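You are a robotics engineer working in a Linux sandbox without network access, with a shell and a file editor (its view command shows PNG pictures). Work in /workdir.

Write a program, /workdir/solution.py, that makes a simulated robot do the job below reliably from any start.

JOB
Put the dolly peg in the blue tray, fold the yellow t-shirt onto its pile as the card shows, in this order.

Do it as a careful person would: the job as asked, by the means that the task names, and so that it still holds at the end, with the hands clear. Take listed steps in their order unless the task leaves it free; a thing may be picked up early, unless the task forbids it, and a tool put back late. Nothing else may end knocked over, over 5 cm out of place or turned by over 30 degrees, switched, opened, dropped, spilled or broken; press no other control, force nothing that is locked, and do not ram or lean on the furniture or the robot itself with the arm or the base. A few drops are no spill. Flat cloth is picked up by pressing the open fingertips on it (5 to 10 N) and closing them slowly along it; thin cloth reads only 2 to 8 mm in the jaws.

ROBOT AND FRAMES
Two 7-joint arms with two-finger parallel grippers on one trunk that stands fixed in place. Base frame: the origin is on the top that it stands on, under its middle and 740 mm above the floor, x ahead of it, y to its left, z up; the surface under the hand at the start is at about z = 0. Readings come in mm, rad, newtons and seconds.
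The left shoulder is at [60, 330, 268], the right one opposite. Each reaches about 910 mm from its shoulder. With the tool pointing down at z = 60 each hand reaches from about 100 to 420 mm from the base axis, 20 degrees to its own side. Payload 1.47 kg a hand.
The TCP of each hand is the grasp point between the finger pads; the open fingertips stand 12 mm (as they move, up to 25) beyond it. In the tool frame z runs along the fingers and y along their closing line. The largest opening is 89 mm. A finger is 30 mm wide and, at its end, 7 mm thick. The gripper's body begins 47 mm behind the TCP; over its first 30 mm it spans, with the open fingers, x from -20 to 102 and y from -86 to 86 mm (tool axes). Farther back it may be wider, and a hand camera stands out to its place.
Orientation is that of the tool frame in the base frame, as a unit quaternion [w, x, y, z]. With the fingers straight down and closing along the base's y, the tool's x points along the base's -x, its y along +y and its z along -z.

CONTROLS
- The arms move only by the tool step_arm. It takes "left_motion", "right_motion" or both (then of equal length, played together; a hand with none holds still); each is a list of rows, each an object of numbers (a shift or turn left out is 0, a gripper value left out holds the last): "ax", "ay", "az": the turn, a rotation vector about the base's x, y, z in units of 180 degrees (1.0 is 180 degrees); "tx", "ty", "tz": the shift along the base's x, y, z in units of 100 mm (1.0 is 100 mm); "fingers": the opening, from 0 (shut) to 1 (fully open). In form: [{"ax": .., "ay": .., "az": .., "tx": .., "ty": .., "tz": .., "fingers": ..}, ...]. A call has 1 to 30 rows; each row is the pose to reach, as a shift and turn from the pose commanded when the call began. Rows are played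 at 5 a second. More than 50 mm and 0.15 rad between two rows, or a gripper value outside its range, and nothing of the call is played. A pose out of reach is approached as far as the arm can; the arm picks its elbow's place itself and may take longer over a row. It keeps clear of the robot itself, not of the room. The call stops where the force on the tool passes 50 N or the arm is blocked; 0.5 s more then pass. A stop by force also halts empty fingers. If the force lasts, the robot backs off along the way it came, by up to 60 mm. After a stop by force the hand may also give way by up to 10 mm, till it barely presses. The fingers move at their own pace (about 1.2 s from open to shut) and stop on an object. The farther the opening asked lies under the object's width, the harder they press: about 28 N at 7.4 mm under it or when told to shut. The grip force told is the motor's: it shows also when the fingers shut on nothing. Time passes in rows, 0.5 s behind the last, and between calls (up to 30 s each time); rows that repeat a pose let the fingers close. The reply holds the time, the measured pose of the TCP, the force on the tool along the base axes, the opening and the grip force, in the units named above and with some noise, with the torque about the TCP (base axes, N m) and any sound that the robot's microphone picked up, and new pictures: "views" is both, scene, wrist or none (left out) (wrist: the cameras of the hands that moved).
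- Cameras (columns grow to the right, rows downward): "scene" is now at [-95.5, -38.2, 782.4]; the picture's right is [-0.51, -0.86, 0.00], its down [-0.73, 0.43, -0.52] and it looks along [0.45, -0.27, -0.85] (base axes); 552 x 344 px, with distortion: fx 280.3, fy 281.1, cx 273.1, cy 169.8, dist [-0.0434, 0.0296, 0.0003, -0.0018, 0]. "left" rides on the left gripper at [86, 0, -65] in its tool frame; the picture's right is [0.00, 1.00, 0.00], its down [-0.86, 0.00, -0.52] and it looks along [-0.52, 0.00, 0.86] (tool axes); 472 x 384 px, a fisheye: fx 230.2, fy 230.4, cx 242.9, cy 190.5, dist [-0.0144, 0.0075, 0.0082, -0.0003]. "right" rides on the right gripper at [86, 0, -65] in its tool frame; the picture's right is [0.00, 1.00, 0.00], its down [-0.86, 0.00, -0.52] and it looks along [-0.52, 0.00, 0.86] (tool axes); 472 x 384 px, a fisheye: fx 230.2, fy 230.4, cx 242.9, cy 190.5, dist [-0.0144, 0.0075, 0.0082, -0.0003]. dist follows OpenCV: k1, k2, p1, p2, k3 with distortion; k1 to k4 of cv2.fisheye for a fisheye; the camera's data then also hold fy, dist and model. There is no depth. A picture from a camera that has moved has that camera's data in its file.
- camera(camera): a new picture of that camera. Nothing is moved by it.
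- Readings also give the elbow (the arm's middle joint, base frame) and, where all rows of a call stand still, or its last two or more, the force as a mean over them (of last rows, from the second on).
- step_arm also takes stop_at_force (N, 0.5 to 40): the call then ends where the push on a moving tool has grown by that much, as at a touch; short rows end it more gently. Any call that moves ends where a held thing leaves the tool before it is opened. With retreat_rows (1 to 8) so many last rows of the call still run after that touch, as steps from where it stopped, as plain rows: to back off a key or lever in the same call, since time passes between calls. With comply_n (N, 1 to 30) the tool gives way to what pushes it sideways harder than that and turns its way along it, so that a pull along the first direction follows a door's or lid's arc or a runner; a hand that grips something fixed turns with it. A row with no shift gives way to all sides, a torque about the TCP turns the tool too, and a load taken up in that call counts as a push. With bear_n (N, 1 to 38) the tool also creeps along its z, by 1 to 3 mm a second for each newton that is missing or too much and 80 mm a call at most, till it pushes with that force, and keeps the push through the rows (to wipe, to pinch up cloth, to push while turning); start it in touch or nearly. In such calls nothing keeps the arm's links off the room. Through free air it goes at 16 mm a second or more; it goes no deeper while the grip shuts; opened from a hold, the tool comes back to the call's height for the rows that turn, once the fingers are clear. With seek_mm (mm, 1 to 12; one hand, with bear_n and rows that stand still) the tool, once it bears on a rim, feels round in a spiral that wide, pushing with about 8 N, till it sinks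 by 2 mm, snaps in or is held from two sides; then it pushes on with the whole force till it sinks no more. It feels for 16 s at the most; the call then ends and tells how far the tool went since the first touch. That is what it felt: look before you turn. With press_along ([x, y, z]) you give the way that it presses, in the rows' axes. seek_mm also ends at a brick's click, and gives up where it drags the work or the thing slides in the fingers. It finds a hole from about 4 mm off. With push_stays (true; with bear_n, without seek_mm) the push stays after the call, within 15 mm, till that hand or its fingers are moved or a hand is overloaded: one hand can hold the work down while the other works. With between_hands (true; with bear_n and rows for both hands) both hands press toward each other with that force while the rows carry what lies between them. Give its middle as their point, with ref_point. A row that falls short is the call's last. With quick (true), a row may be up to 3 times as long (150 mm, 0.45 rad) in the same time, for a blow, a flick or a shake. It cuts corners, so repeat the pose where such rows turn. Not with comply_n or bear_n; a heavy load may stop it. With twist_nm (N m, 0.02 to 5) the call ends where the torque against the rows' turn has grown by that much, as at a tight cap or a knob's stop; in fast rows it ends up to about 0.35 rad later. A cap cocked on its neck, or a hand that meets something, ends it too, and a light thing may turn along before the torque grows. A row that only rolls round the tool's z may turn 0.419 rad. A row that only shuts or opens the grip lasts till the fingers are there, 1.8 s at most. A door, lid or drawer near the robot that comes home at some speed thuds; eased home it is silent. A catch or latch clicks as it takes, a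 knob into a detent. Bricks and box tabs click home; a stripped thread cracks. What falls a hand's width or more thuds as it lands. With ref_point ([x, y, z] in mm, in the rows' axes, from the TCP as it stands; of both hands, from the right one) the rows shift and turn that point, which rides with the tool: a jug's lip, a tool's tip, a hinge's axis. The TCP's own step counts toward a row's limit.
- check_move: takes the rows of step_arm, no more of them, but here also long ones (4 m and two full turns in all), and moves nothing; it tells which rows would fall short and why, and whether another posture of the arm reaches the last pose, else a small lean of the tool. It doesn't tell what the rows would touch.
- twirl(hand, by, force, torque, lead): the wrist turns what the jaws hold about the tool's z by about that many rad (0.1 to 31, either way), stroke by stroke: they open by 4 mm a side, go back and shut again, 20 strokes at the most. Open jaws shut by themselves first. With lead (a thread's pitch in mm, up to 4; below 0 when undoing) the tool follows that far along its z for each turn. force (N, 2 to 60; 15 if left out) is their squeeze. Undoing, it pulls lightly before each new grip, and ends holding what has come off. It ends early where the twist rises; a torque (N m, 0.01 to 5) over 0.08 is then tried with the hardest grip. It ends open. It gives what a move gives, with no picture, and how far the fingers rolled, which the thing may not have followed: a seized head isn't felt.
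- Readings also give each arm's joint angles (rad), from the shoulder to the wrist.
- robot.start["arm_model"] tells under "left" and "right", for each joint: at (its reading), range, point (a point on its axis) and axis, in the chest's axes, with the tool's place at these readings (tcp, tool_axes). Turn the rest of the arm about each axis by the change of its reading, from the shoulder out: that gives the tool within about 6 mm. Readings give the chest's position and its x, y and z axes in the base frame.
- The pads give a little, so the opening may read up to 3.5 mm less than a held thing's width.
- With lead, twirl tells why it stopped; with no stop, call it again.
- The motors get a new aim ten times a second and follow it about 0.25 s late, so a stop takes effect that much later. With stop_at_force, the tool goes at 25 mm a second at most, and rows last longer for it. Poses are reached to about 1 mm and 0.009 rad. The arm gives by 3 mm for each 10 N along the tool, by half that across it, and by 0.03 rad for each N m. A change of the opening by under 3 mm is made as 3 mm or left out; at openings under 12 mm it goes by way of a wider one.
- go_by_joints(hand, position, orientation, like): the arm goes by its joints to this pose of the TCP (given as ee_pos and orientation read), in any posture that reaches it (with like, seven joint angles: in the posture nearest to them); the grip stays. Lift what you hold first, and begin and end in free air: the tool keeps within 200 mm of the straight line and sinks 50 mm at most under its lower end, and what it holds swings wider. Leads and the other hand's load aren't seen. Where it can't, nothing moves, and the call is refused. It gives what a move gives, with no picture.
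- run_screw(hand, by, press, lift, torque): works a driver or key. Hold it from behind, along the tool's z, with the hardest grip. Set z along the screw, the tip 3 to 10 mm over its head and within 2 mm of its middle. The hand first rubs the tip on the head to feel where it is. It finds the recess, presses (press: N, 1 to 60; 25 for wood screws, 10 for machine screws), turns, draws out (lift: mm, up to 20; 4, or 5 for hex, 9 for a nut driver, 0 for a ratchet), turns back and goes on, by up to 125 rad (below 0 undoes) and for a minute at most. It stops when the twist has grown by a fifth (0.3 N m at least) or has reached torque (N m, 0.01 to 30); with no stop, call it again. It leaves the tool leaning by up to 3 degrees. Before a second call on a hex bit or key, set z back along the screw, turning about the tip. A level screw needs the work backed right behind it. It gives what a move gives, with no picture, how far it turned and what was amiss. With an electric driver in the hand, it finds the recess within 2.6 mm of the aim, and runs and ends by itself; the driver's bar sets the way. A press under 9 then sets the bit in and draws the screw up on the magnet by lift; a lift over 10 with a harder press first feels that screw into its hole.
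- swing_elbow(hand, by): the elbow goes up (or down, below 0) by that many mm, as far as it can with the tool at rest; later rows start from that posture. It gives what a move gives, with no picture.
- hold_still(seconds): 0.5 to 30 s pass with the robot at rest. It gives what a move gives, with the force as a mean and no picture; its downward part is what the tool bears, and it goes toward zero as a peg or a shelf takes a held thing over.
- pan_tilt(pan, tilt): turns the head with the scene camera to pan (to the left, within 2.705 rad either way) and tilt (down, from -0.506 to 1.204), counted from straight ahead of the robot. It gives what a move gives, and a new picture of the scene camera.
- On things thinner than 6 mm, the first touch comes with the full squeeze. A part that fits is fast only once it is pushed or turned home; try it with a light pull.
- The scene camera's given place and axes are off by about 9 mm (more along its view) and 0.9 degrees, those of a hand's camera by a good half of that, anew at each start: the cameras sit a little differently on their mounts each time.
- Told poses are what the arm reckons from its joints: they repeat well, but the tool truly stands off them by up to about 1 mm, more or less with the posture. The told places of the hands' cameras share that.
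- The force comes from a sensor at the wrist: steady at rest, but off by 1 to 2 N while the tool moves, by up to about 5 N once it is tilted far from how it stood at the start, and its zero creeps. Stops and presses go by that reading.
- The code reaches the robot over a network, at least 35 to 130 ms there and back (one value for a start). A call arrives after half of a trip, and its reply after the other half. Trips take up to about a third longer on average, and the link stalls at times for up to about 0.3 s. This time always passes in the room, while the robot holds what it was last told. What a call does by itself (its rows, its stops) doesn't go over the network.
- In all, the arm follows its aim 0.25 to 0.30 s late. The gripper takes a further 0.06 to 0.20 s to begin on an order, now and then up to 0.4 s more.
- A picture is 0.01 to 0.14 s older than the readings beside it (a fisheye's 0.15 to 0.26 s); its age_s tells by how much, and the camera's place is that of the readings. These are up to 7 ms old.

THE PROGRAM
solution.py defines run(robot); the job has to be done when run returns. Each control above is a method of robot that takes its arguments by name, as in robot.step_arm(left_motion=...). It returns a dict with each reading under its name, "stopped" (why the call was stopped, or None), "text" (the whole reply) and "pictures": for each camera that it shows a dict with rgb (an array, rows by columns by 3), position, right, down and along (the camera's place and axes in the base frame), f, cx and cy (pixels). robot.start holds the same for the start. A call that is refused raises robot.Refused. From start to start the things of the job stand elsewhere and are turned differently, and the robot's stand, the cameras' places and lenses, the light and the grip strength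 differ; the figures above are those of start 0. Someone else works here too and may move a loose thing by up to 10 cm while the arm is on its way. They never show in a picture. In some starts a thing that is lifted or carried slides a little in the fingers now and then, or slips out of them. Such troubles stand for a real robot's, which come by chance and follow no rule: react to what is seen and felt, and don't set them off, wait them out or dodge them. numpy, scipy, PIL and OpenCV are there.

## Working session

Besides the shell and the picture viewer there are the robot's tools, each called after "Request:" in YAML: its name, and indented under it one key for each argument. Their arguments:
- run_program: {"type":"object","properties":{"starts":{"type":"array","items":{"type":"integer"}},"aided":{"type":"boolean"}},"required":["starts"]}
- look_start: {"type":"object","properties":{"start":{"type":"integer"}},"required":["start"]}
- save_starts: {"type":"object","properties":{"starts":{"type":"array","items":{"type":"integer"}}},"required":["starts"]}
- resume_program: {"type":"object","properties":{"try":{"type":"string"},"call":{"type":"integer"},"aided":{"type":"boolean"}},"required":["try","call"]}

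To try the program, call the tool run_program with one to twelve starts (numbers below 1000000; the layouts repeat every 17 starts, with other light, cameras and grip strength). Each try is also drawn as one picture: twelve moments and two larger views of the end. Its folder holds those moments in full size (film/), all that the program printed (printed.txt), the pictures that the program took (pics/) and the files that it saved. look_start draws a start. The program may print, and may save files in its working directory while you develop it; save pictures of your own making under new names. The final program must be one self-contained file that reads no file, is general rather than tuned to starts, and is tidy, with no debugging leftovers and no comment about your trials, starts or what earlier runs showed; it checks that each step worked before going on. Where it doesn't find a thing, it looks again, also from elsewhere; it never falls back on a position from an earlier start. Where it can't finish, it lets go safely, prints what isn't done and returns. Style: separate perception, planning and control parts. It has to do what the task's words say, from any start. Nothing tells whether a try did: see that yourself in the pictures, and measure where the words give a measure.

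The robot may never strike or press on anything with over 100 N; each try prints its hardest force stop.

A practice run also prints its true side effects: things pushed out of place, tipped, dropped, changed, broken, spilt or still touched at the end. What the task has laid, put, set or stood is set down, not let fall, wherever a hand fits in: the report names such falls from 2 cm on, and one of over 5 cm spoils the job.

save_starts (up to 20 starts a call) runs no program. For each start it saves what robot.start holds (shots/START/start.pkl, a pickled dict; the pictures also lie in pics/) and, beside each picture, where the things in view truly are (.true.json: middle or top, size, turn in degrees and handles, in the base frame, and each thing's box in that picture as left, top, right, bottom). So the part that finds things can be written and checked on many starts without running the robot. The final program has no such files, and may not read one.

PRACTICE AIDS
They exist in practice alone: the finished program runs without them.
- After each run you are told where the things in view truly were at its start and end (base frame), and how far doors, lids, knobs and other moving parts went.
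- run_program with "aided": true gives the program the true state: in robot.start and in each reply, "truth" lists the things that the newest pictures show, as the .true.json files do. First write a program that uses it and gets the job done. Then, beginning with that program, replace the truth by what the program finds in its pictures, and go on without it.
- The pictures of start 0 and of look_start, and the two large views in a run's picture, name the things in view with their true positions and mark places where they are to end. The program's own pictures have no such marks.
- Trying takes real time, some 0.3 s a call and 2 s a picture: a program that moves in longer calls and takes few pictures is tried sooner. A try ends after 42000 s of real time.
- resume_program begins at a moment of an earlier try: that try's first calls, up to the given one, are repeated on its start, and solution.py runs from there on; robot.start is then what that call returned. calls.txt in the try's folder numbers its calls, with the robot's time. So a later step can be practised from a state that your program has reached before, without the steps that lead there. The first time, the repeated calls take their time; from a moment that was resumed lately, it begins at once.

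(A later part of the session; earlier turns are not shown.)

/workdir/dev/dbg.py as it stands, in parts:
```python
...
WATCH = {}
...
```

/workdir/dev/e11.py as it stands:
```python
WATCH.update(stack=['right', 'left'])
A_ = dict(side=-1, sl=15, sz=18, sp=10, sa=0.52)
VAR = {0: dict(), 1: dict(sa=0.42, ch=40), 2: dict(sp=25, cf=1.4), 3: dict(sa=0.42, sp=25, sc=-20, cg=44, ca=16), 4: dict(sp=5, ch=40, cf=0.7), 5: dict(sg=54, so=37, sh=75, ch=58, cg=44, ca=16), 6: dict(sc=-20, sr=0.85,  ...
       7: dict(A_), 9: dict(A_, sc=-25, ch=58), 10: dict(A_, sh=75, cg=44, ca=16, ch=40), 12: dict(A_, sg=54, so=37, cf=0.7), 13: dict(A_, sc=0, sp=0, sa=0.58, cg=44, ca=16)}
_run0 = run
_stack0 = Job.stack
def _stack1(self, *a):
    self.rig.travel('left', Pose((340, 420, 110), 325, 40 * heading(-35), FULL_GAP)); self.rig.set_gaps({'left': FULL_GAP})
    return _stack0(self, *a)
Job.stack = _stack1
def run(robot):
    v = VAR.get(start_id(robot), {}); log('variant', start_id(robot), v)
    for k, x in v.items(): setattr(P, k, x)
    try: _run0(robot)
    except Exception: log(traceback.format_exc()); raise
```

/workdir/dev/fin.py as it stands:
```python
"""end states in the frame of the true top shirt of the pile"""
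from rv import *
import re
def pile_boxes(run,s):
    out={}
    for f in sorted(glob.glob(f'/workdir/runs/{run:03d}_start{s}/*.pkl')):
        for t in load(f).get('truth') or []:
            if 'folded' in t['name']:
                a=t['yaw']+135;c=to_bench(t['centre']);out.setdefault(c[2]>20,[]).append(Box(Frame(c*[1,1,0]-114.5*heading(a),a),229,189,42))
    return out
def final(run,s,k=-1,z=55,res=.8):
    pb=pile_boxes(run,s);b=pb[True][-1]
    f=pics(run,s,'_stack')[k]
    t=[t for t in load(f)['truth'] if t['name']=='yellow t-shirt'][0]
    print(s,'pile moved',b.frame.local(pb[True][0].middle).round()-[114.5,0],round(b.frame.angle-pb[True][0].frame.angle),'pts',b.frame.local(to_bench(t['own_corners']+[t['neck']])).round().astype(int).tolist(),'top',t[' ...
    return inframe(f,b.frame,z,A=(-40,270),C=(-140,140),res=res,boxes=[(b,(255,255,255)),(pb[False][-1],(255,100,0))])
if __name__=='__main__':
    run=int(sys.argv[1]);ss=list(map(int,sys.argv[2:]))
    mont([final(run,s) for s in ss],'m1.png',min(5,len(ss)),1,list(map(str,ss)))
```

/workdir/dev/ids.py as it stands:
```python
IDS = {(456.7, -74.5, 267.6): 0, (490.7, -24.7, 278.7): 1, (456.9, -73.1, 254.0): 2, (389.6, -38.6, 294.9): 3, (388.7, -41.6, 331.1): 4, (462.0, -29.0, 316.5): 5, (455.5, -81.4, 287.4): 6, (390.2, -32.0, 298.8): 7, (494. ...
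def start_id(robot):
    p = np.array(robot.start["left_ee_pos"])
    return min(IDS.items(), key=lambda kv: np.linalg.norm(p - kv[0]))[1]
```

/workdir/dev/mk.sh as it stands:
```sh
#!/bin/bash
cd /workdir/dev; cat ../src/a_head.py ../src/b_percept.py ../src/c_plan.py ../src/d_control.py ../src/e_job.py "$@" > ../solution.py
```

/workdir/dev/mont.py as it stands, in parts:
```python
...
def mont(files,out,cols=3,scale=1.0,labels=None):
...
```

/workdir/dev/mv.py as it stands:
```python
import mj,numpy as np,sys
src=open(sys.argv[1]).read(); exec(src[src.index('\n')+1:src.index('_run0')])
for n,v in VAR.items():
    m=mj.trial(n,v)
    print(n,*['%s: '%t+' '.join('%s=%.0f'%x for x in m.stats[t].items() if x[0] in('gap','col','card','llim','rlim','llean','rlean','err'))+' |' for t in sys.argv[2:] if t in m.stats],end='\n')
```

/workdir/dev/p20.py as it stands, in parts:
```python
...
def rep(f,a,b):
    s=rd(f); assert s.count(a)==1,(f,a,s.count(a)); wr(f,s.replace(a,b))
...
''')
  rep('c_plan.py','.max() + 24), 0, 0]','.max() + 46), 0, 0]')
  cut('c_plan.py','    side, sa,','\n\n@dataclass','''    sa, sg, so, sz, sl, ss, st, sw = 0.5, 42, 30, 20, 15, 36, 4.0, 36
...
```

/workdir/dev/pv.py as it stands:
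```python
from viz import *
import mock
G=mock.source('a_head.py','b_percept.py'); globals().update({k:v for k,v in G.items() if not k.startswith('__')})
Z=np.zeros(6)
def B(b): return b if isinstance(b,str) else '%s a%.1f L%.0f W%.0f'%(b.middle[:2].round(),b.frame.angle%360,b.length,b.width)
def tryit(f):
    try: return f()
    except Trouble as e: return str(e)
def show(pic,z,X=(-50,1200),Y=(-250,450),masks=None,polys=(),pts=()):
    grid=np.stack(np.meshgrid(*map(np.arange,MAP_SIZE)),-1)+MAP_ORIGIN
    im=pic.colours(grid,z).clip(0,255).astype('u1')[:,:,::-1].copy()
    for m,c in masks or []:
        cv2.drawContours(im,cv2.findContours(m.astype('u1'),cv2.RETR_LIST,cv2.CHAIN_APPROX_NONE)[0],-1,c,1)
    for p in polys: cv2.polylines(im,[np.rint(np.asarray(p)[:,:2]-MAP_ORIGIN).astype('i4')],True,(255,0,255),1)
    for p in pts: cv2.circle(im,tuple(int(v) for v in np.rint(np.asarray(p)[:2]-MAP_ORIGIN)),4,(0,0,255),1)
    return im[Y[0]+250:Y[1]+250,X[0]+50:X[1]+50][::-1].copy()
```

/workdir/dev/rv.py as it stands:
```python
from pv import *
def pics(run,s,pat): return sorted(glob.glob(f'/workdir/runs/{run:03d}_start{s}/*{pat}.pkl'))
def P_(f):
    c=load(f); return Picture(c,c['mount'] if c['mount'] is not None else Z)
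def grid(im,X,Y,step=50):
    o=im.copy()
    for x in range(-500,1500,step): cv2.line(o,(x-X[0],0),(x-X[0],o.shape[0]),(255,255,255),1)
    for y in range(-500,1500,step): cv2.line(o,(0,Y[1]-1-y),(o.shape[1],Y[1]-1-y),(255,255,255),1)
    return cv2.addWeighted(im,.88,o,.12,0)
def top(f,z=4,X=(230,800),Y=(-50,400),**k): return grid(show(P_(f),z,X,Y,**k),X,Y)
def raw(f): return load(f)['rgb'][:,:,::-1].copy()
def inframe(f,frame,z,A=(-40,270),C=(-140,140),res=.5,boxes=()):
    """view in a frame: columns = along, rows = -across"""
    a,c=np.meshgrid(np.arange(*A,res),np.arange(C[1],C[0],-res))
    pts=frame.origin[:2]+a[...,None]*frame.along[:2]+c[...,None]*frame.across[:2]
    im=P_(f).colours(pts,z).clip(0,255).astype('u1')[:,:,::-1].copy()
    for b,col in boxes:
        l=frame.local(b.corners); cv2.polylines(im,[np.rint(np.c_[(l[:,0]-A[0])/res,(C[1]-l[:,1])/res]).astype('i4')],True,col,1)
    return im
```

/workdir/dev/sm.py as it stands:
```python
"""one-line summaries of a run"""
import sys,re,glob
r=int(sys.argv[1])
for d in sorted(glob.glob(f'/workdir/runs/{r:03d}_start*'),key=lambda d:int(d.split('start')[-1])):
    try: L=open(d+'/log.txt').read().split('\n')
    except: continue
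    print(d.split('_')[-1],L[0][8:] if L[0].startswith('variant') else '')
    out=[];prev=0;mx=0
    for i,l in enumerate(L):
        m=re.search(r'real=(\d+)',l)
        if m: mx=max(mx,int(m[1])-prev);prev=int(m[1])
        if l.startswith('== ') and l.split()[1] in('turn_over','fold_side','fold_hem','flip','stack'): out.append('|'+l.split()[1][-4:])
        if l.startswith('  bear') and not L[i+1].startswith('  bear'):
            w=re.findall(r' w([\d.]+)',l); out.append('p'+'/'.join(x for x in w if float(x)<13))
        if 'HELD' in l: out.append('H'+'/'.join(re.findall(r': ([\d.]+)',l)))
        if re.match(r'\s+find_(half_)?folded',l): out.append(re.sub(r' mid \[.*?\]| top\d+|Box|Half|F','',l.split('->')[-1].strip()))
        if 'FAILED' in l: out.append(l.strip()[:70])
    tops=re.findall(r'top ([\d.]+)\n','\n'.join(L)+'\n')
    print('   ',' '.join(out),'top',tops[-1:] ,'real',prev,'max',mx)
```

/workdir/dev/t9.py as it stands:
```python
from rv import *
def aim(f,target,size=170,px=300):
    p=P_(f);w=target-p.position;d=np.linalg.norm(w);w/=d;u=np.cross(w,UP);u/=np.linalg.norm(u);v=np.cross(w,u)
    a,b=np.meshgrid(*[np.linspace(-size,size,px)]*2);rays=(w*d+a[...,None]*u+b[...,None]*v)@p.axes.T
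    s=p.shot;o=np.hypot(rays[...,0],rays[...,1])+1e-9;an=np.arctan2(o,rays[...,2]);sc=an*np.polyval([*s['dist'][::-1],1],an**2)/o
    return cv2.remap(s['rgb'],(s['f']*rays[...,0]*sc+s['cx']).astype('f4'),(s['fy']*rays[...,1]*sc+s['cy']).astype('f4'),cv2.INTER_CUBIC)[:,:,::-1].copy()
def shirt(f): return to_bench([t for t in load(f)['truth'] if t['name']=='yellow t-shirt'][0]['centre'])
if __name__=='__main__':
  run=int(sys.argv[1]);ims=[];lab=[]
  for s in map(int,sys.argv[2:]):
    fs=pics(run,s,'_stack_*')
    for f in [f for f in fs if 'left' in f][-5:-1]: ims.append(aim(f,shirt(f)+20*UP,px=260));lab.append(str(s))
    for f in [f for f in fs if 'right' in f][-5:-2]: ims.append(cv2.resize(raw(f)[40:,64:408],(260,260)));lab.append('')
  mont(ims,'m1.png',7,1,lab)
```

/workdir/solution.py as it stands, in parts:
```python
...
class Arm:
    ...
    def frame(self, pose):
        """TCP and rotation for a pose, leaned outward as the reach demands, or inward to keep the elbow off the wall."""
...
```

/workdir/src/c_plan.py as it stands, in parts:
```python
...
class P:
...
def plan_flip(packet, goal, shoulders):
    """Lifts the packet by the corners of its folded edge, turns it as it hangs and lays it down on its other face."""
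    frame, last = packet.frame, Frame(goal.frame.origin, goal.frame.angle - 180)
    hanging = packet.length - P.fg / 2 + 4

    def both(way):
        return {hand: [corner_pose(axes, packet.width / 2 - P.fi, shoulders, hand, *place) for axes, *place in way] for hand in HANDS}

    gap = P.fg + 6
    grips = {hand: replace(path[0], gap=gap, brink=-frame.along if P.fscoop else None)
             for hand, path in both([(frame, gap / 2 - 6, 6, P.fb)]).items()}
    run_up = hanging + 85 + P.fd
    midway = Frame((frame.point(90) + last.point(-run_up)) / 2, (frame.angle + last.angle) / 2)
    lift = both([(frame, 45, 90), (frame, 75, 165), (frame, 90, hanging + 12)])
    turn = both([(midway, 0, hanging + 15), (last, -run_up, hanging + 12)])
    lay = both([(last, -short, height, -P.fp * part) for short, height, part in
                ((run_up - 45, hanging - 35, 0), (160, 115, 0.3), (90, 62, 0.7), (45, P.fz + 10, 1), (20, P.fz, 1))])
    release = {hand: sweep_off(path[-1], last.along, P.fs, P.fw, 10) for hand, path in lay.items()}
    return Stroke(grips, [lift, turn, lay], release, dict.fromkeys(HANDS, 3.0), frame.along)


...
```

```bash
cd /workdir/dev; cat > e12.py <<'E'
WATCH.update(stack=['right', 'left'], flip=['right', 'left'])
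VAR = {0: dict(), 1: dict(fg=46, sc=-25), 2: dict(fscoop=True, sc=-45), 3: dict(fi=32, fg=30, sc=-55), 4: dict(fz=30, fp=0, sg=36), 5: dict(fs=26, fp=28, sc=-45, sa=0.56), 6: dict(sc=-25, ch=38),
       7: dict(fd=-35, sl=0), 9: dict(fg=30, fi=18, sc=-45, sl=28), 10: dict(fscoop=True, fg=46, sa=0.44, ch=48), 12: dict(fz=16, fs=40, sc=-55, ss=28), 13: dict(sc=-45, sz=28, cf=0.5)}
E
sed -n '/^_run0/,$p' e11.py >> e12.py; python3 mv.py e12.py flip stack; ./mk.sh dbg.py ids.py e12.py; python3 -m py_compile ../solution.py
```

```text
0 flip: gap=52 col=128 card=130 llim=31 llean=-24 rlim=17 rlean=-19 err=-0 | stack: gap=319 col=338 card=61 llim=112 llean=-0 rlim=90 rlean=-28 err=-0 |
1 flip: gap=66 col=145 card=136 llim=28 llean=-21 rlim=18 rlean=-19 err=-0 | stack: gap=320 col=337 card=59 llim=112 llean=-0 rlim=89 rlean=-28 err=-0 |
2 flip: gap=59 col=111 card=82 llim=26 llean=-25 rlim=0 rlean=-21 err=-59 | stack: gap=356 col=334 card=58 llim=112 llean=-0 rlim=91 rlean=-28 err=-0 |
3 flip: gap=45 col=136 card=131 llim=28 llean=-22 rlim=17 rlean=-19 err=-0 | stack: gap=320 col=338 card=64 llim=112 llean=-0 rlim=90 rlean=-28 err=-0 |
4 flip: gap=52 col=130 card=132 llim=28 llean=-16 rlim=17 rlean=-19 err=-0 | stack: gap=320 col=338 card=71 llim=112 llean=-0 rlim=89 rlean=-36 err=-0 |
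5 flip: gap=59 col=132 card=105 llim=27 llean=-33 rlim=17 rlean=-28 err=-0 | stack: gap=340 col=338 card=71 llim=112 llean=-0 rlim=90 rlean=-33 err=-0 |
6 flip: gap=55 col=111 card=82 llim=26 llean=-21 rlim=17 rlean=-19 err=-0 | stack: gap=356 col=334 card=66 llim=112 llean=-0 rlim=88 rlean=-37 err=-0 |
7 flip: gap=52 col=128 card=109 llim=28 llean=-21 rlim=17 rlean=-19 err=-0 | stack: gap=356 col=334 card=81 llim=112 llean=-0 rlim=90 rlean=-28 err=-0 |
9 flip: gap=62 col=128 card=129 llim=29 llean=-22 rlim=17 rlean=-19 err=-0 | stack: gap=319 col=338 card=41 llim=112 llean=-0 rlim=89 rlean=-31 err=-0 |
10 flip: gap=64 col=138 card=127 llim=32 llean=-25 rlim=0 rlean=-21 err=-43 | stack: gap=318 col=338 card=46 llim=112 llean=-0 rlim=90 rlean=-31 err=-0 |
12 flip: gap=52 col=111 card=82 llim=26 llean=-21 rlim=17 rlean=-19 err=-0 | stack: gap=356 col=334 card=70 llim=112 llean=-0 rlim=90 rlean=-28 err=-0 |
13 flip: gap=52 col=128 card=130 llim=32 llean=-25 rlim=17 rlean=-19 err=-0 | stack: gap=318 col=338 card=60 llim=112 llean=-0 rlim=90 rlean=-28 err=-0 |
```

```bash
cd /workdir/dev; python3 - <<'E'
from p20 import *
rep('c_plan.py',"brink=-frame.along if P.fscoop else None","brink=-frame.along if P.fscoop and hand == 'left' else None")
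E
cd /workdir/dev; python3 mv.py e12.py flip | grep "^2 \|^10 "; ./mk.sh dbg.py ids.py e12.py; python3 -m py_compile ../solution.py
```

```text
2 flip: gap=59 col=111 card=82 llim=26 llean=-25 rlim=17 rlean=-19 err=-0 |
10 flip: gap=64 col=139 card=139 llim=32 llean=-25 rlim=18 rlean=-19 err=-0 |
```

Request:
run_program:
  starts: [0,1,2,3,4,5,6,7,9,10,12,13]
  aided: true

```text
start 0: the program ran to its end; ended at 272 s after 187 calls; force stops 0; side effects: none; picture: runs/020_start0/film.png
truly, at the start (base frame, mm): dolly peg middle [642.0, -356.0, 8.0], turned -111.0 degrees; dolly tray top [206.0, 18.0, 4.0], turned 109.0 degrees; yellow t-shirt middle [377.0, -259.0, 2.0], its own corners (two of the hem, then the upper outer ends) [[659.0, -213.0, 2.0], [424.0, 22.0, 2.0], [118.0, -162.0, 3.0], [475.0, -519.0, 3.0]], the middle of its top edge [234.0, -402.0, 2.0], 100% lying open; folding card middle [363.0, -704.0, 133.0], turned 128.0 degrees; blue tray middle [206.0, 18.0, 15.0], turned 109.0 degrees; folded yellow t-shirt middle [725.0, -537.0, 31.0], turned 108.0 degrees; folded yellow t-shirt middle [733.0, -542.0, 10.0], turned 106.0 degrees
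truly, at the end (base frame, mm): dolly peg middle [204.0, 15.0, 12.0], turned -161.0 degrees; dolly tray top [206.0, 18.0, 4.0], turned 109.0 degrees; yellow t-shirt middle [744.0, -537.0, 53.0], its own corners (two of the hem, then the upper outer ends) [[665.0, -629.0, 43.0], [631.0, -502.0, 46.0], [742.0, -599.0, 51.0], [706.0, -484.0, 56.0]], the middle of its top edge [627.0, -566.0, 43.0], 29% lying open; folded yellow t-shirt middle [725.0, -537.0, 31.0], turned 108.0 degrees; folded yellow t-shirt middle [733.0, -542.0, 10.0], turned 106.0 degrees; blue tray middle [206.0, 18.0, 15.0], turned 109.0 degrees; folding card middle [363.0, -704.0, 133.0], turned 128.0 degrees

start 1: the program ran to its end; ended at 258 s after 178 calls; force stops 0; side effects: none; picture: runs/020_start1/film.png
truly, at the start (base frame, mm): dolly peg middle [668.0, -346.0, 8.0], turned 178.0 degrees; dolly tray top [348.0, -30.0, 4.0], turned 130.0 degrees; yellow t-shirt middle [413.0, -294.0, 2.0], its own corners (two of the hem, then the upper outer ends) [[694.0, -248.0, 2.0], [459.0, -13.0, 2.0], [153.0, -197.0, 3.0], [510.0, -554.0, 3.0]], the middle of its top edge [269.0, -438.0, 2.0], 100% lying open; blue tray middle [348.0, -30.0, 15.0], turned 130.0 degrees; folding card middle [314.0, -692.0, 133.0], turned 138.0 degrees
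truly, at the end (base frame, mm): dolly peg middle [352.0, -26.0, 12.0], turned -139.0 degrees; dolly tray top [348.0, -30.0, 4.0], turned 130.0 degrees; yellow t-shirt middle [741.0, -579.0, 53.0], its own corners (two of the hem, then the upper outer ends) [[689.0, -651.0, 45.0], [614.0, -530.0, 48.0], [717.0, -629.0, 50.0], [677.0, -556.0, 51.0]], the middle of its top edge [642.0, -651.0, 46.0], 31% lying open; blue tray middle [348.0, -30.0, 15.0], turned 130.0 degrees; folded yellow t-shirt middle [725.0, -583.0, 31.0], turned 122.0 degrees; folded yellow t-shirt middle [727.0, -583.0, 10.0], turned 119.0 degrees; folding card middle [314.0, -692.0, 133.0], turned 138.0 degrees

start 2: the program ran to its end; ended at 280 s after 195 calls; force stops 0; side effects: none; picture: runs/020_start2/film.png
truly, at the start (base frame, mm): dolly peg middle [711.0, -318.0, 8.0], turned -131.0 degrees; dolly tray top [211.0, -72.0, 4.0], turned 130.0 degrees; yellow t-shirt middle [413.0, -294.0, 2.0], its own corners (two of the hem, then the upper outer ends) [[694.0, -248.0, 2.0], [459.0, -13.0, 2.0], [153.0, -197.0, 3.0], [510.0, -554.0, 3.0]], the middle of its top edge [269.0, -438.0, 2.0], 100% lying open; folding card middle [452.0, -780.0, 133.0], turned 129.0 degrees; blue tray middle [211.0, -72.0, 15.0], turned 130.0 degrees; folded yellow t-shirt middle [687.0, -603.0, 31.0], turned 130.0 degrees; folded yellow t-shirt middle [687.0, -601.0, 10.0], turned 127.0 degrees
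truly, at the end (base frame, mm): dolly peg middle [212.0, -74.0, 12.0], turned -141.0 degrees; dolly tray top [211.0, -72.0, 4.0], turned 130.0 degrees; yellow t-shirt middle [701.0, -597.0, 54.0], its own corners (two of the hem, then the upper outer ends) [[669.0, -680.0, 53.0], [581.0, -591.0, 45.0], [686.0, -656.0, 53.0], [631.0, -598.0, 53.0]], the middle of its top edge [610.0, -675.0, 47.0], 29% lying open; folded yellow t-shirt middle [690.0, -607.0, 31.0], turned 128.0 degrees; folded yellow t-shirt middle [687.0, -601.0, 10.0], turned 127.0 degrees; folding card middle [452.0, -780.0, 133.0], turned 129.0 degrees; blue tray middle [211.0, -72.0, 15.0], turned 130.0 degrees

start 3: the program ran to its end; ended at 208 s after 116 calls; force stops 0; side effects: kid tee is still touched; picture: runs/020_start3/film.png
truly, at the start (base frame, mm): dolly peg middle [622.0, -398.0, 8.0], turned -128.0 degrees; dolly tray top [297.0, 28.0, 4.0], turned 142.0 degrees; yellow t-shirt middle [413.0, -294.0, 2.0], its own corners (two of the hem, then the upper outer ends) [[694.0, -248.0, 2.0], [459.0, -13.0, 2.0], [153.0, -197.0, 3.0], [510.0, -554.0, 3.0]], the middle of its top edge [269.0, -438.0, 2.0], 100% lying open; blue tray middle [297.0, 28.0, 15.0], turned 142.0 degrees; folded yellow t-shirt middle [735.0, -554.0, 31.0], turned 130.0 degrees; folding card middle [478.0, -796.0, 133.0], turned 123.0 degrees; folded yellow t-shirt middle [735.0, -552.0, 10.0], turned 127.0 degrees
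truly, at the end (base frame, mm): dolly peg middle [296.0, 25.0, 12.0], turned -128.0 degrees; dolly tray top [297.0, 28.0, 4.0], turned 142.0 degrees; yellow t-shirt middle [419.0, -246.0, 11.0], its own corners (two of the hem, then the upper outer ends) [[459.0, -336.0, 4.0], [522.0, -311.0, 17.0], [370.0, -286.0, 15.0], [491.0, -236.0, 6.0]], the middle of its top edge [480.0, -343.0, 2.0], 25% lying open; blue tray middle [297.0, 28.0, 15.0], turned 142.0 degrees
Not done: a move was refused (the controller broke the call off; the robot may have moved)

start 4: the program ran to its end; ended at 256 s after 178 calls; force stops 0; side effects: none; picture: runs/020_start4/film.png
truly, at the start (base frame, mm): dolly peg middle [665.0, -393.0, 8.0], turned -126.0 degrees; dolly tray top [212.0, -28.0, 4.0], turned 141.0 degrees; yellow t-shirt middle [413.0, -294.0, 2.0], its own corners (two of the hem, then the upper outer ends) [[694.0, -248.0, 2.0], [459.0, -13.0, 2.0], [153.0, -197.0, 3.0], [510.0, -554.0, 3.0]], the middle of its top edge [269.0, -438.0, 2.0], 100% lying open; folding card middle [465.0, -758.0, 133.0], turned 134.0 degrees; blue tray middle [212.0, -28.0, 15.0], turned 141.0 degrees
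truly, at the end (base frame, mm): dolly peg middle [210.0, -31.0, 12.0], turned -130.0 degrees; dolly tray top [212.0, -28.0, 4.0], turned 141.0 degrees; yellow t-shirt middle [818.0, -503.0, 53.0], its own corners (two of the hem, then the upper outer ends) [[801.0, -618.0, 43.0], [694.0, -496.0, 48.0], [825.0, -558.0, 47.0], [758.0, -482.0, 56.0]], the middle of its top edge [729.0, -592.0, 43.0], 31% lying open; folded yellow t-shirt middle [797.0, -512.0, 31.0], turned 135.0 degrees; folded yellow t-shirt middle [800.0, -513.0, 10.0], turned 133.0 degrees; blue tray middle [212.0, -28.0, 15.0], turned 141.0 degrees; folding card middle [465.0, -758.0, 133.0], turned 134.0 degrees

start 5: the program ran to its end; ended at 261 s after 180 calls; force stops 0; side effects: none; picture: runs/020_start5/film.png
truly, at the start (base frame, mm): dolly peg middle [650.0, -437.0, 8.0], turned -120.0 degrees; dolly tray top [205.0, -67.0, 4.0], turned 133.0 degrees; yellow t-shirt middle [413.0, -294.0, 2.0], its own corners (two of the hem, then the upper outer ends) [[694.0, -248.0, 2.0], [459.0, -13.0, 2.0], [153.0, -197.0, 3.0], [510.0, -554.0, 3.0]], the middle of its top edge [269.0, -438.0, 2.0], 100% lying open; folding card middle [341.0, -692.0, 133.0], turned 134.0 degrees; blue tray middle [205.0, -67.0, 15.0], turned 133.0 degrees
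truly, at the end (base frame, mm): dolly peg middle [203.0, -68.0, 12.0], turned -137.0 degrees; dolly tray top [205.0, -67.0, 4.0], turned 133.0 degrees; yellow t-shirt middle [770.0, -550.0, 53.0], its own corners (two of the hem, then the upper outer ends) [[785.0, -658.0, 43.0], [660.0, -597.0, 47.0], [806.0, -581.0, 51.0], [704.0, -590.0, 53.0]], the middle of its top edge [723.0, -661.0, 43.0], 30% lying open; folded yellow t-shirt middle [774.0, -560.0, 31.0], turned 153.0 degrees; folded yellow t-shirt middle [770.0, -559.0, 10.0], turned 150.0 degrees; blue tray middle [205.0, -67.0, 15.0], turned 133.0 degrees; folding card middle [341.0, -692.0, 133.0], turned 134.0 degrees

start 6: the program ran to its end; ended at 260 s after 180 calls; force stops 0; side effects: none; picture: runs/020_start6/film.png
truly, at the start (base frame, mm): dolly peg middle [729.0, -387.0, 8.0], turned -127.0 degrees; dolly tray top [202.0, -37.0, 4.0], turned 167.0 degrees; yellow t-shirt middle [413.0, -294.0, 2.0], its own corners (two of the hem, then the upper outer ends) [[694.0, -248.0, 2.0], [459.0, -13.0, 2.0], [153.0, -197.0, 3.0], [510.0, -554.0, 3.0]], the middle of its top edge [269.0, -438.0, 2.0], 100% lying open; folding card middle [468.0, -789.0, 133.0], turned 139.0 degrees; blue tray middle [202.0, -37.0, 15.0], turned 167.0 degrees; folded yellow t-shirt middle [752.0, -619.0, 31.0], turned 163.0 degrees; folded yellow t-shirt middle [753.0, -616.0, 10.0], turned 160.0 degrees
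truly, at the end (base frame, mm): dolly peg middle [202.0, -40.0, 12.0], turned -104.0 degrees; dolly tray top [202.0, -37.0, 4.0], turned 167.0 degrees; yellow t-shirt middle [769.0, -616.0, 52.0], its own corners (two of the hem, then the upper outer ends) [[800.0, -721.0, 51.0], [641.0, -677.0, 49.0], [791.0, -673.0, 47.0], [715.0, -638.0, 52.0]], the middle of its top edge [755.0, -734.0, 43.0], 31% lying open; folded yellow t-shirt middle [752.0, -619.0, 31.0], turned 163.0 degrees; folded yellow t-shirt middle [753.0, -616.0, 10.0], turned 160.0 degrees; folding card middle [468.0, -789.0, 133.0], turned 139.0 degrees; blue tray middle [202.0, -37.0, 15.0], turned 167.0 degrees

start 7: the simulator could not run this start; take another

start 9: the program ran to its end; ended at 184 s after 116 calls; force stops 0; side effects: kid tee is still touched; picture: runs/020_start9/film.png
truly, at the start (base frame, mm): dolly peg middle [630.0, -435.0, 8.0], turned -126.0 degrees; dolly tray top [198.0, -33.0, 4.0], turned 161.0 degrees; yellow t-shirt middle [413.0, -294.0, 2.0], its own corners (two of the hem, then the upper outer ends) [[694.0, -248.0, 2.0], [459.0, -13.0, 2.0], [153.0, -197.0, 3.0], [510.0, -554.0, 3.0]], the middle of its top edge [269.0, -438.0, 2.0], 100% lying open; folding card middle [429.0, -807.0, 133.0], turned 131.0 degrees; folded yellow t-shirt middle [739.0, -597.0, 31.0], turned 111.0 degrees; blue tray middle [198.0, -33.0, 15.0], turned 161.0 degrees; folded yellow t-shirt middle [746.0, -602.0, 10.0], turned 108.0 degrees
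truly, at the end (base frame, mm): dolly peg middle [197.0, -36.0, 12.0], turned -109.0 degrees; dolly tray top [198.0, -33.0, 4.0], turned 161.0 degrees; yellow t-shirt middle [426.0, -246.0, 11.0], its own corners (two of the hem, then the upper outer ends) [[454.0, -356.0, 15.0], [519.0, -326.0, 6.0], [387.0, -277.0, 15.0], [489.0, -229.0, 9.0]], the middle of its top edge [480.0, -337.0, 2.0], 24% lying open; blue tray middle [198.0, -33.0, 15.0], turned 161.0 degrees
Not done: a move was refused (the controller broke the call off; the robot may have moved)

start 10: the program ran to its end; ended at 265 s after 182 calls; force stops 0; side effects: none; picture: runs/020_start10/film.png
truly, at the start (base frame, mm): dolly peg middle [635.0, -478.0, 8.0], turned -126.0 degrees; dolly tray top [242.0, -54.0, 4.0], turned 140.0 degrees; yellow t-shirt middle [413.0, -294.0, 2.0], its own corners (two of the hem, then the upper outer ends) [[694.0, -248.0, 2.0], [459.0, -13.0, 2.0], [153.0, -197.0, 3.0], [510.0, -554.0, 3.0]], the middle of its top edge [269.0, -438.0, 2.0], 100% lying open; folding card middle [295.0, -668.0, 133.0], turned 137.0 degrees; blue tray middle [242.0, -54.0, 15.0], turned 140.0 degrees
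truly, at the end (base frame, mm): dolly peg middle [242.0, -57.0, 12.0], turned -131.0 degrees; dolly tray top [242.0, -54.0, 4.0], turned 140.0 degrees; yellow t-shirt middle [792.0, -603.0, 53.0], its own corners (two of the hem, then the upper outer ends) [[709.0, -660.0, 46.0], [695.0, -515.0, 43.0], [755.0, -636.0, 48.0], [735.0, -573.0, 53.0]], the middle of its top edge [677.0, -617.0, 43.0], 31% lying open; folded yellow t-shirt middle [768.0, -602.0, 31.0], turned 103.0 degrees; folded yellow t-shirt middle [775.0, -607.0, 10.0], turned 100.0 degrees; blue tray middle [242.0, -54.0, 15.0], turned 140.0 degrees

start 12: the program ran to its end; ended at 274 s after 180 calls; force stops 0; side effects: none; picture: runs/020_start12/film.png
truly, at the start (base frame, mm): dolly peg middle [639.0, -313.0, 8.0], turned -111.0 degrees; dolly tray top [217.0, 12.0, 4.0], turned 113.0 degrees; yellow t-shirt middle [377.0, -259.0, 2.0], its own corners (two of the hem, then the upper outer ends) [[659.0, -213.0, 2.0], [424.0, 22.0, 2.0], [118.0, -162.0, 3.0], [475.0, -519.0, 3.0]], the middle of its top edge [234.0, -402.0, 2.0], 100% lying open; folding card middle [316.0, -659.0, 133.0], turned 134.0 degrees; blue tray middle [217.0, 12.0, 15.0], turned 113.0 degrees; folded yellow t-shirt middle [698.0, -562.0, 31.0], turned 147.0 degrees
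truly, at the end (base frame, mm): dolly peg middle [218.0, 11.0, 12.0], turned -157.0 degrees; dolly tray top [217.0, 12.0, 4.0], turned 113.0 degrees; yellow t-shirt middle [705.0, -553.0, 53.0], its own corners (two of the hem, then the upper outer ends) [[736.0, -674.0, 43.0], [575.0, -561.0, 36.0], [694.0, -593.0, 47.0], [638.0, -591.0, 48.0]], the middle of its top edge [638.0, -641.0, 43.0], 31% lying open; folded yellow t-shirt middle [703.0, -565.0, 31.0], turned 146.0 degrees; folded yellow t-shirt middle [706.0, -568.0, 10.0], turned 144.0 degrees; blue tray middle [217.0, 12.0, 15.0], turned 113.0 degrees; folding card middle [316.0, -659.0, 133.0], turned 134.0 degrees

start 13: the program ran to its end; ended at 284 s after 186 calls; force stops 0; side effects: none; picture: runs/020_start13/film.png
truly, at the start (base frame, mm): dolly peg middle [600.0, -334.0, 8.0], turned -145.0 degrees; dolly tray top [236.0, 24.0, 4.0], turned 117.0 degrees; yellow t-shirt middle [377.0, -259.0, 2.0], its own corners (two of the hem, then the upper outer ends) [[659.0, -213.0, 2.0], [424.0, 22.0, 2.0], [118.0, -162.0, 3.0], [475.0, -519.0, 3.0]], the middle of its top edge [234.0, -402.0, 2.0], 100% lying open; folding card middle [370.0, -722.0, 133.0], turned 133.0 degrees; blue tray middle [236.0, 24.0, 15.0], turned 117.0 degrees; folded yellow t-shirt middle [708.0, -550.0, 31.0], turned 103.0 degrees; folded yellow t-shirt middle [715.0, -554.0, 10.0], turned 100.0 degrees
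truly, at the end (base frame, mm): dolly peg middle [237.0, 22.0, 12.0], turned -153.0 degrees; dolly tray top [236.0, 24.0, 4.0], turned 117.0 degrees; yellow t-shirt middle [724.0, -550.0, 53.0], its own corners (two of the hem, then the upper outer ends) [[648.0, -654.0, 43.0], [620.0, -482.0, 46.0], [702.0, -593.0, 47.0], [668.0, -517.0, 53.0]], the middle of its top edge [607.0, -567.0, 43.0], 31% lying open; folded yellow t-shirt middle [709.0, -551.0, 31.0], turned 102.0 degrees; folded yellow t-shirt middle [715.0, -554.0, 10.0], turned 100.0 degrees; blue tray middle [236.0, 24.0, 15.0], turned 117.0 degrees; folding card middle [370.0, -722.0, 133.0], turned 133.0 degrees
```

```bash
cd /workdir/dev; python3 sm.py 20 | cut -c1-480 | sed 's/ p p p/ /g'; for s in 3 9 7; do tail -4 ../runs/020_start$s/log.txt | cut -c1-200; done; cat > t10.py <<'E'
from rv import *
from t9 import aim, shirt
import fin
run=int(sys.argv[1]);ims=[];lab=[]
def near(f,z=12):
    c=shirt(f); return cv2.resize(top(f,z,(int(c[0])-150,int(c[0])+150),(int(c[1])-150,int(c[1])+150)),(300,300))
for s in map(int,sys.argv[2:]):
    ims+=[near(pics(run,s,'_flip')[-1]),near(pics(run,s,'_stack')[-2]),cv2.resize(fin.final(run,s),(332,300))[:,10:310]];lab+=[str(s),'','']
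mont(ims,'m1.png',6,1,lab)
E
python3 t10.py 20 0 1 2 4 5 6 10 12 13
```

```text
start0 0 {}
    |over 10.4 p4.4/3.6 H4.4/4.0 |side ((270,79 a-15.7) corner [-11. 244.] tip [321. 349.]) 12.8/12.0 p0.0/2.8 p2.0 p2.0 p2.0 p4.0/2.0 H3.6/2.0 |_hem ((295,180 a-14.2) L442 W178)  p p11.6/10.8 p5.2/3.6 H5.2/3.6 |flip  p7.2/7.2 H6.8/6.4 |tack   p8.0 H7.2 top ['79.0'] real 7930 max 444
start1 1 {'fg': 46, 'sc': -25}
    |over 10.4 p4.0/4.0 H4.0/3.6 |side ((319,76 a-15.4) corner [ -7. 235.] tip [324. 342.]) 11.6 p3.2/2.4 H2.4/2.4 |_hem ((345,171 a-13.9) L440 W181)  p p11.6/9.6 p4.4/3.6 H4.4/3.6 |flip  p7.2/8.4 H6.8/8.4 |tack   p7.2 H6.8 top ['82.0'] real 7336 max 423
start2 2 {'fscoop': True, 'sc': -45}
    |over 10.9 p3.6/4.0 H3.6/4.0 |side ((298,69 a-13.3) corner [ -3. 250.] tip [324. 350.]) 11.6 p2.3/2.6 H2.3/2.3 |_hem ((326,166 a-12.0) L439 W180)  p p11.2/11.6 p5.9/4.3 H5.3/4.0 |flip  7.6/7.6 H7.3/6.9 |tack  7.9 H6.9 top ['78.0'] real 7483 max 442
start3 3 {'fi': 32, 'fg': 30, 'sc': -55}
    |over 11.1 p3.5/4.1 H3.5/4.1 |side ((268,75 a-15.5) corner [-12. 239.] tip [320. 347.]) 12.4 p3.2/2.4 H2.7/2.4 |_hem ((298,170 a-13.5) L436 W179)  p p11.9/12.4 p4.9/4.3 H4.3/4.3 |flip  p top ['40.0'] real 6012 max 597
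start4 4 {'fz': 30, 'fp': 0, 'sg': 36}
    |over 9.9 p5.1/3.2 H5.1/3.2 |side ((273,74 a-14.5) corner [ -2. 247.] tip [330. 346.]) 12.5/11.5 p2.9/2.4 H2.9/2.4 |_hem ((298,170 a-13.3) L440 W178)  p p11.5/12.0 p4.0/4.8 H4.0/4.0 |flip  p8.0/7.2 H7.2/6.7 |tack   p7.7 H6.7 top ['87.0'] real 7247 max 432
start5 5 {'fs': 26, 'fp': 28, 'sc': -45, 'sa': 0.56}
    |over 9.9 p4.2/3.4 H4.2/3.4 |side ((283,78 a-15.9) corner [ -8. 236.] tip [323. 345.]) 12.2/10.6 p2.7/2.7 H2.7/2.3 |_hem ((312,172 a-13.8) L439 W180)  p p10.3/11.8 p4.9/4.2 H4.9/4.2 |flip  p8.0/6.8 H7.6/6.5 |tack   p7.6 H6.8 top ['78.0'] real 7590 max 456
start6 6 {'sc': -25, 'ch': 38}
    |over 10.7 p4.4/4.4 H4.4/4.4 |side ((283,76 a-15.4) corner [ -6. 241.] tip [325. 346.]) 12.6/11.8 p4.4/2.2 H2.2/1.9 |_hem ((311,169 a-13.7) L439 W179)  p p12.9/11.5 p5.5/4.1 H4.8/3.7 |flip  p6.7/8.5 H6.3/7.8 |tack   p8.1 H7.0 top ['91.0'] real 7588 max 445
start7 7 {'fd': -35, 'sl': 0}
    |over 11.2 p4.8/3.6 H4.5/3.6 |side ((268,80 a-15.8) corner [ -5. 246.] tip [318. 343.]) 12.0/11.5 p3.1/2.8 H2.8/2.8 |_hem ((296,173 a-14.3) L439 W181)  p p12.0/12.9 p5.9/4.5 H5.9/4.5 top ['40.0'] real 4141 max 483
start9 9 {'fg': 30, 'fi': 18, 'sc': -45, 'sl': 28}
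    |over 12.1 p4.9/4.0 H4.3/4.0 |side ((275,74 a-14.9) corner [ -6. 244.] tip [328. 344.]) 12.8 p4.3/2.9 H2.3/2.3 |_hem ((304,169 a-13.6) L437 W178)  6.5/5.2 H6.5/4.9 |flip  p top ['38.0'] real 5067 max 598
start10 10 {'fscoop': True, 'fg': 46, 'sa': 0.44, 'ch': 48}
    |over 11.2 p4.4/3.7 H4.1/3.7 |side ((313,82 a-16.4) corner [ -8. 241.] tip [320. 345.]) 11.6/12.9 p3.1/2.0 H2.7/2.0 |_hem ((342,176 a-15.2) L437 W180)  p p9.5/11.6 p4.4/6.1 H4.4/5.4 |flip  8.5/8.2 H7.1/7.1 |tack   p8.2 H6.8 top ['79.0'] real 7540 max 458
start12 12 {'fz': 16, 'fs': 40, 'sc': -55, 'ss': 28}
    |over 12.5 p4.1/3.6 H4.1/3.6 |side ((259,76 a-15.2) corner [ -5. 243.] tip [325. 345.]) 12.7/12.5 p4.8/1.9 H2.4/1.7 |_hem ((285,170 a-13.8) L440 W182)  p p11.5/10.8 p4.8/3.6 H4.8/3.1 |flip  p7.7/7.2 H7.2/6.7 |tack   p7.7 H6.5 top ['86.0'] real 7956 max 443
start13 13 {'sc': -45, 'sz': 28, 'cf': 0.5}
    |over 11.7 p5.1/3.5 H4.3/3.5 |side ((270,84 a-16.5) corner [ -7. 246.] tip [321. 347.]) 12.5 p4.3/2.0 H2.3/2.0 |_hem ((300,176 a-14.3) L439 W179)  p p12.9 p7.0/2.7 p7.0 p7.0 p7.0 p7.0/4.3 H7.0/3.5 |flip  p7.4/7.4 H7.0/6.6 |tack  8.6 H7.0 top ['79.0'] real 8050 max 455
  bear #115 t=201.9 real=5415 l [410 200  12] F[ 1 -1  9] w15.1 q7=1.20 eY271 | r [382  79  10] F[ 0 -1  9] w15.9 q7=2.84 eY-178
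       torque l [-6.  1.  5.] tilt 0.8 z 11.6 r [  8. -10.   0.] tilt 0.3 z 9.9
  bear #116 t=201.9 real=6012 l [410 200  12] F[ 1 -1  9] w15.1 q7=1.20 eY271 | r [382  79  10] F[ 0 -1  9] w15.9 q7=2.84 eY-178
       torque l [-6.  1.  5.] tilt 0.8 z 11.6 r [  8. -10.   0.] tilt 0.3 z 9.9
  bear #115 t=179.0 real=4469 l [421 217   8] F[1 0 8] w15.1 q7=1.15 eY277 | r [383  68   9] F[1 0 8] w15.7 q7=2.84 eY-180
       torque l [-5. -2.  1.] tilt 0.8 z 8.4 r [14. -4.  4.] tilt 1.0 z 9.2
  bear #116 t=179.0 real=5067 l [421 217   8] F[1 0 8] w15.1 q7=1.15 eY277 | r [383  68   9] F[1 0 8] w15.7 q7=2.84 eY-180
       torque l [-5. -2.  1.] tilt 0.8 z 8.4 r [14. -4.  4.] tilt 1.0 z 9.2
  step #98 t=163.8 real=3578 l [322 241  23] F[-1 -1  0] w5.9 q7=1.07 eY288 | r [290  95  21] F[1 1 0] w4.5 q7=2.82 eY-184
    HELD fold_hem {'left': 5.9, 'right': 4.5}
  step #99 t=165.4 real=3783 l [243 264 104] F[-1 -1  0] w5.9 q7=1.03 eY284 | r [205 118 102] F[1 0 0] w4.5 q7=2.79 eY-214
  step #100 t=168.1 real=4141 l [418 223  79] F[-1 -1  0] w5.9 q7=1.20 eY286 | r [382  75  77] F[1 1 0] w4.5 q7=2.75 eY-212
0 pile moved [ 0.5 -0. ] 0 pts [[200, 69], [193, -62], [117, 64], [116, -56], [217, -3]] top 79.0 mid [96.  6.]
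1 pile moved [-0.5  0. ] 0 pts [[181, 39], [181, -104], [146, 35], [141, -48], [221, 14]] top 82.0 mid [99.  5.]
2 pile moved [-0.5 -5. ] -2 pts [[176, 45], [191, -80], [148, 36], [155, -43], [219, 4]] top 78.0 mid [100.  -1.]
4 pile moved [-0.5  0. ] 0 pts [[187, 78], [176, -84], [127, 52], [121, -49], [219, 8]] top 87.0 mid [93.  8.]
5 pile moved [  0.5 -16. ] 1 pts [[197, 54], [199, -85], [119, 38], [173, -49], [228, 0]] top 78.0 mid [107.  -8.]
6 pile moved [-0.5 -0. ] 0 pts [[198, 76], [202, -89], [155, 53], [143, -30], [224, 36]] top 91.0 mid [107.  15.]
10 pile moved [ 0.5 -0. ] 0 pts [[185, 43], [166, -101], [135, 30], [140, -36], [207, -6]] top 79.0 mid [91.  6.]
12 pile moved [ 0.5 -6. ] -1 pts [[186, 88], [183, -108], [143, 8], [172, -39], [214, -11]] top 86.0 mid [103.  -5.]
13 pile moved [ 0.5 -1. ] -1 pts [[196, 88], [187, -86], [130, 40], [148, -42], [218, -6]] top 79.0 mid [100.   2.]
```

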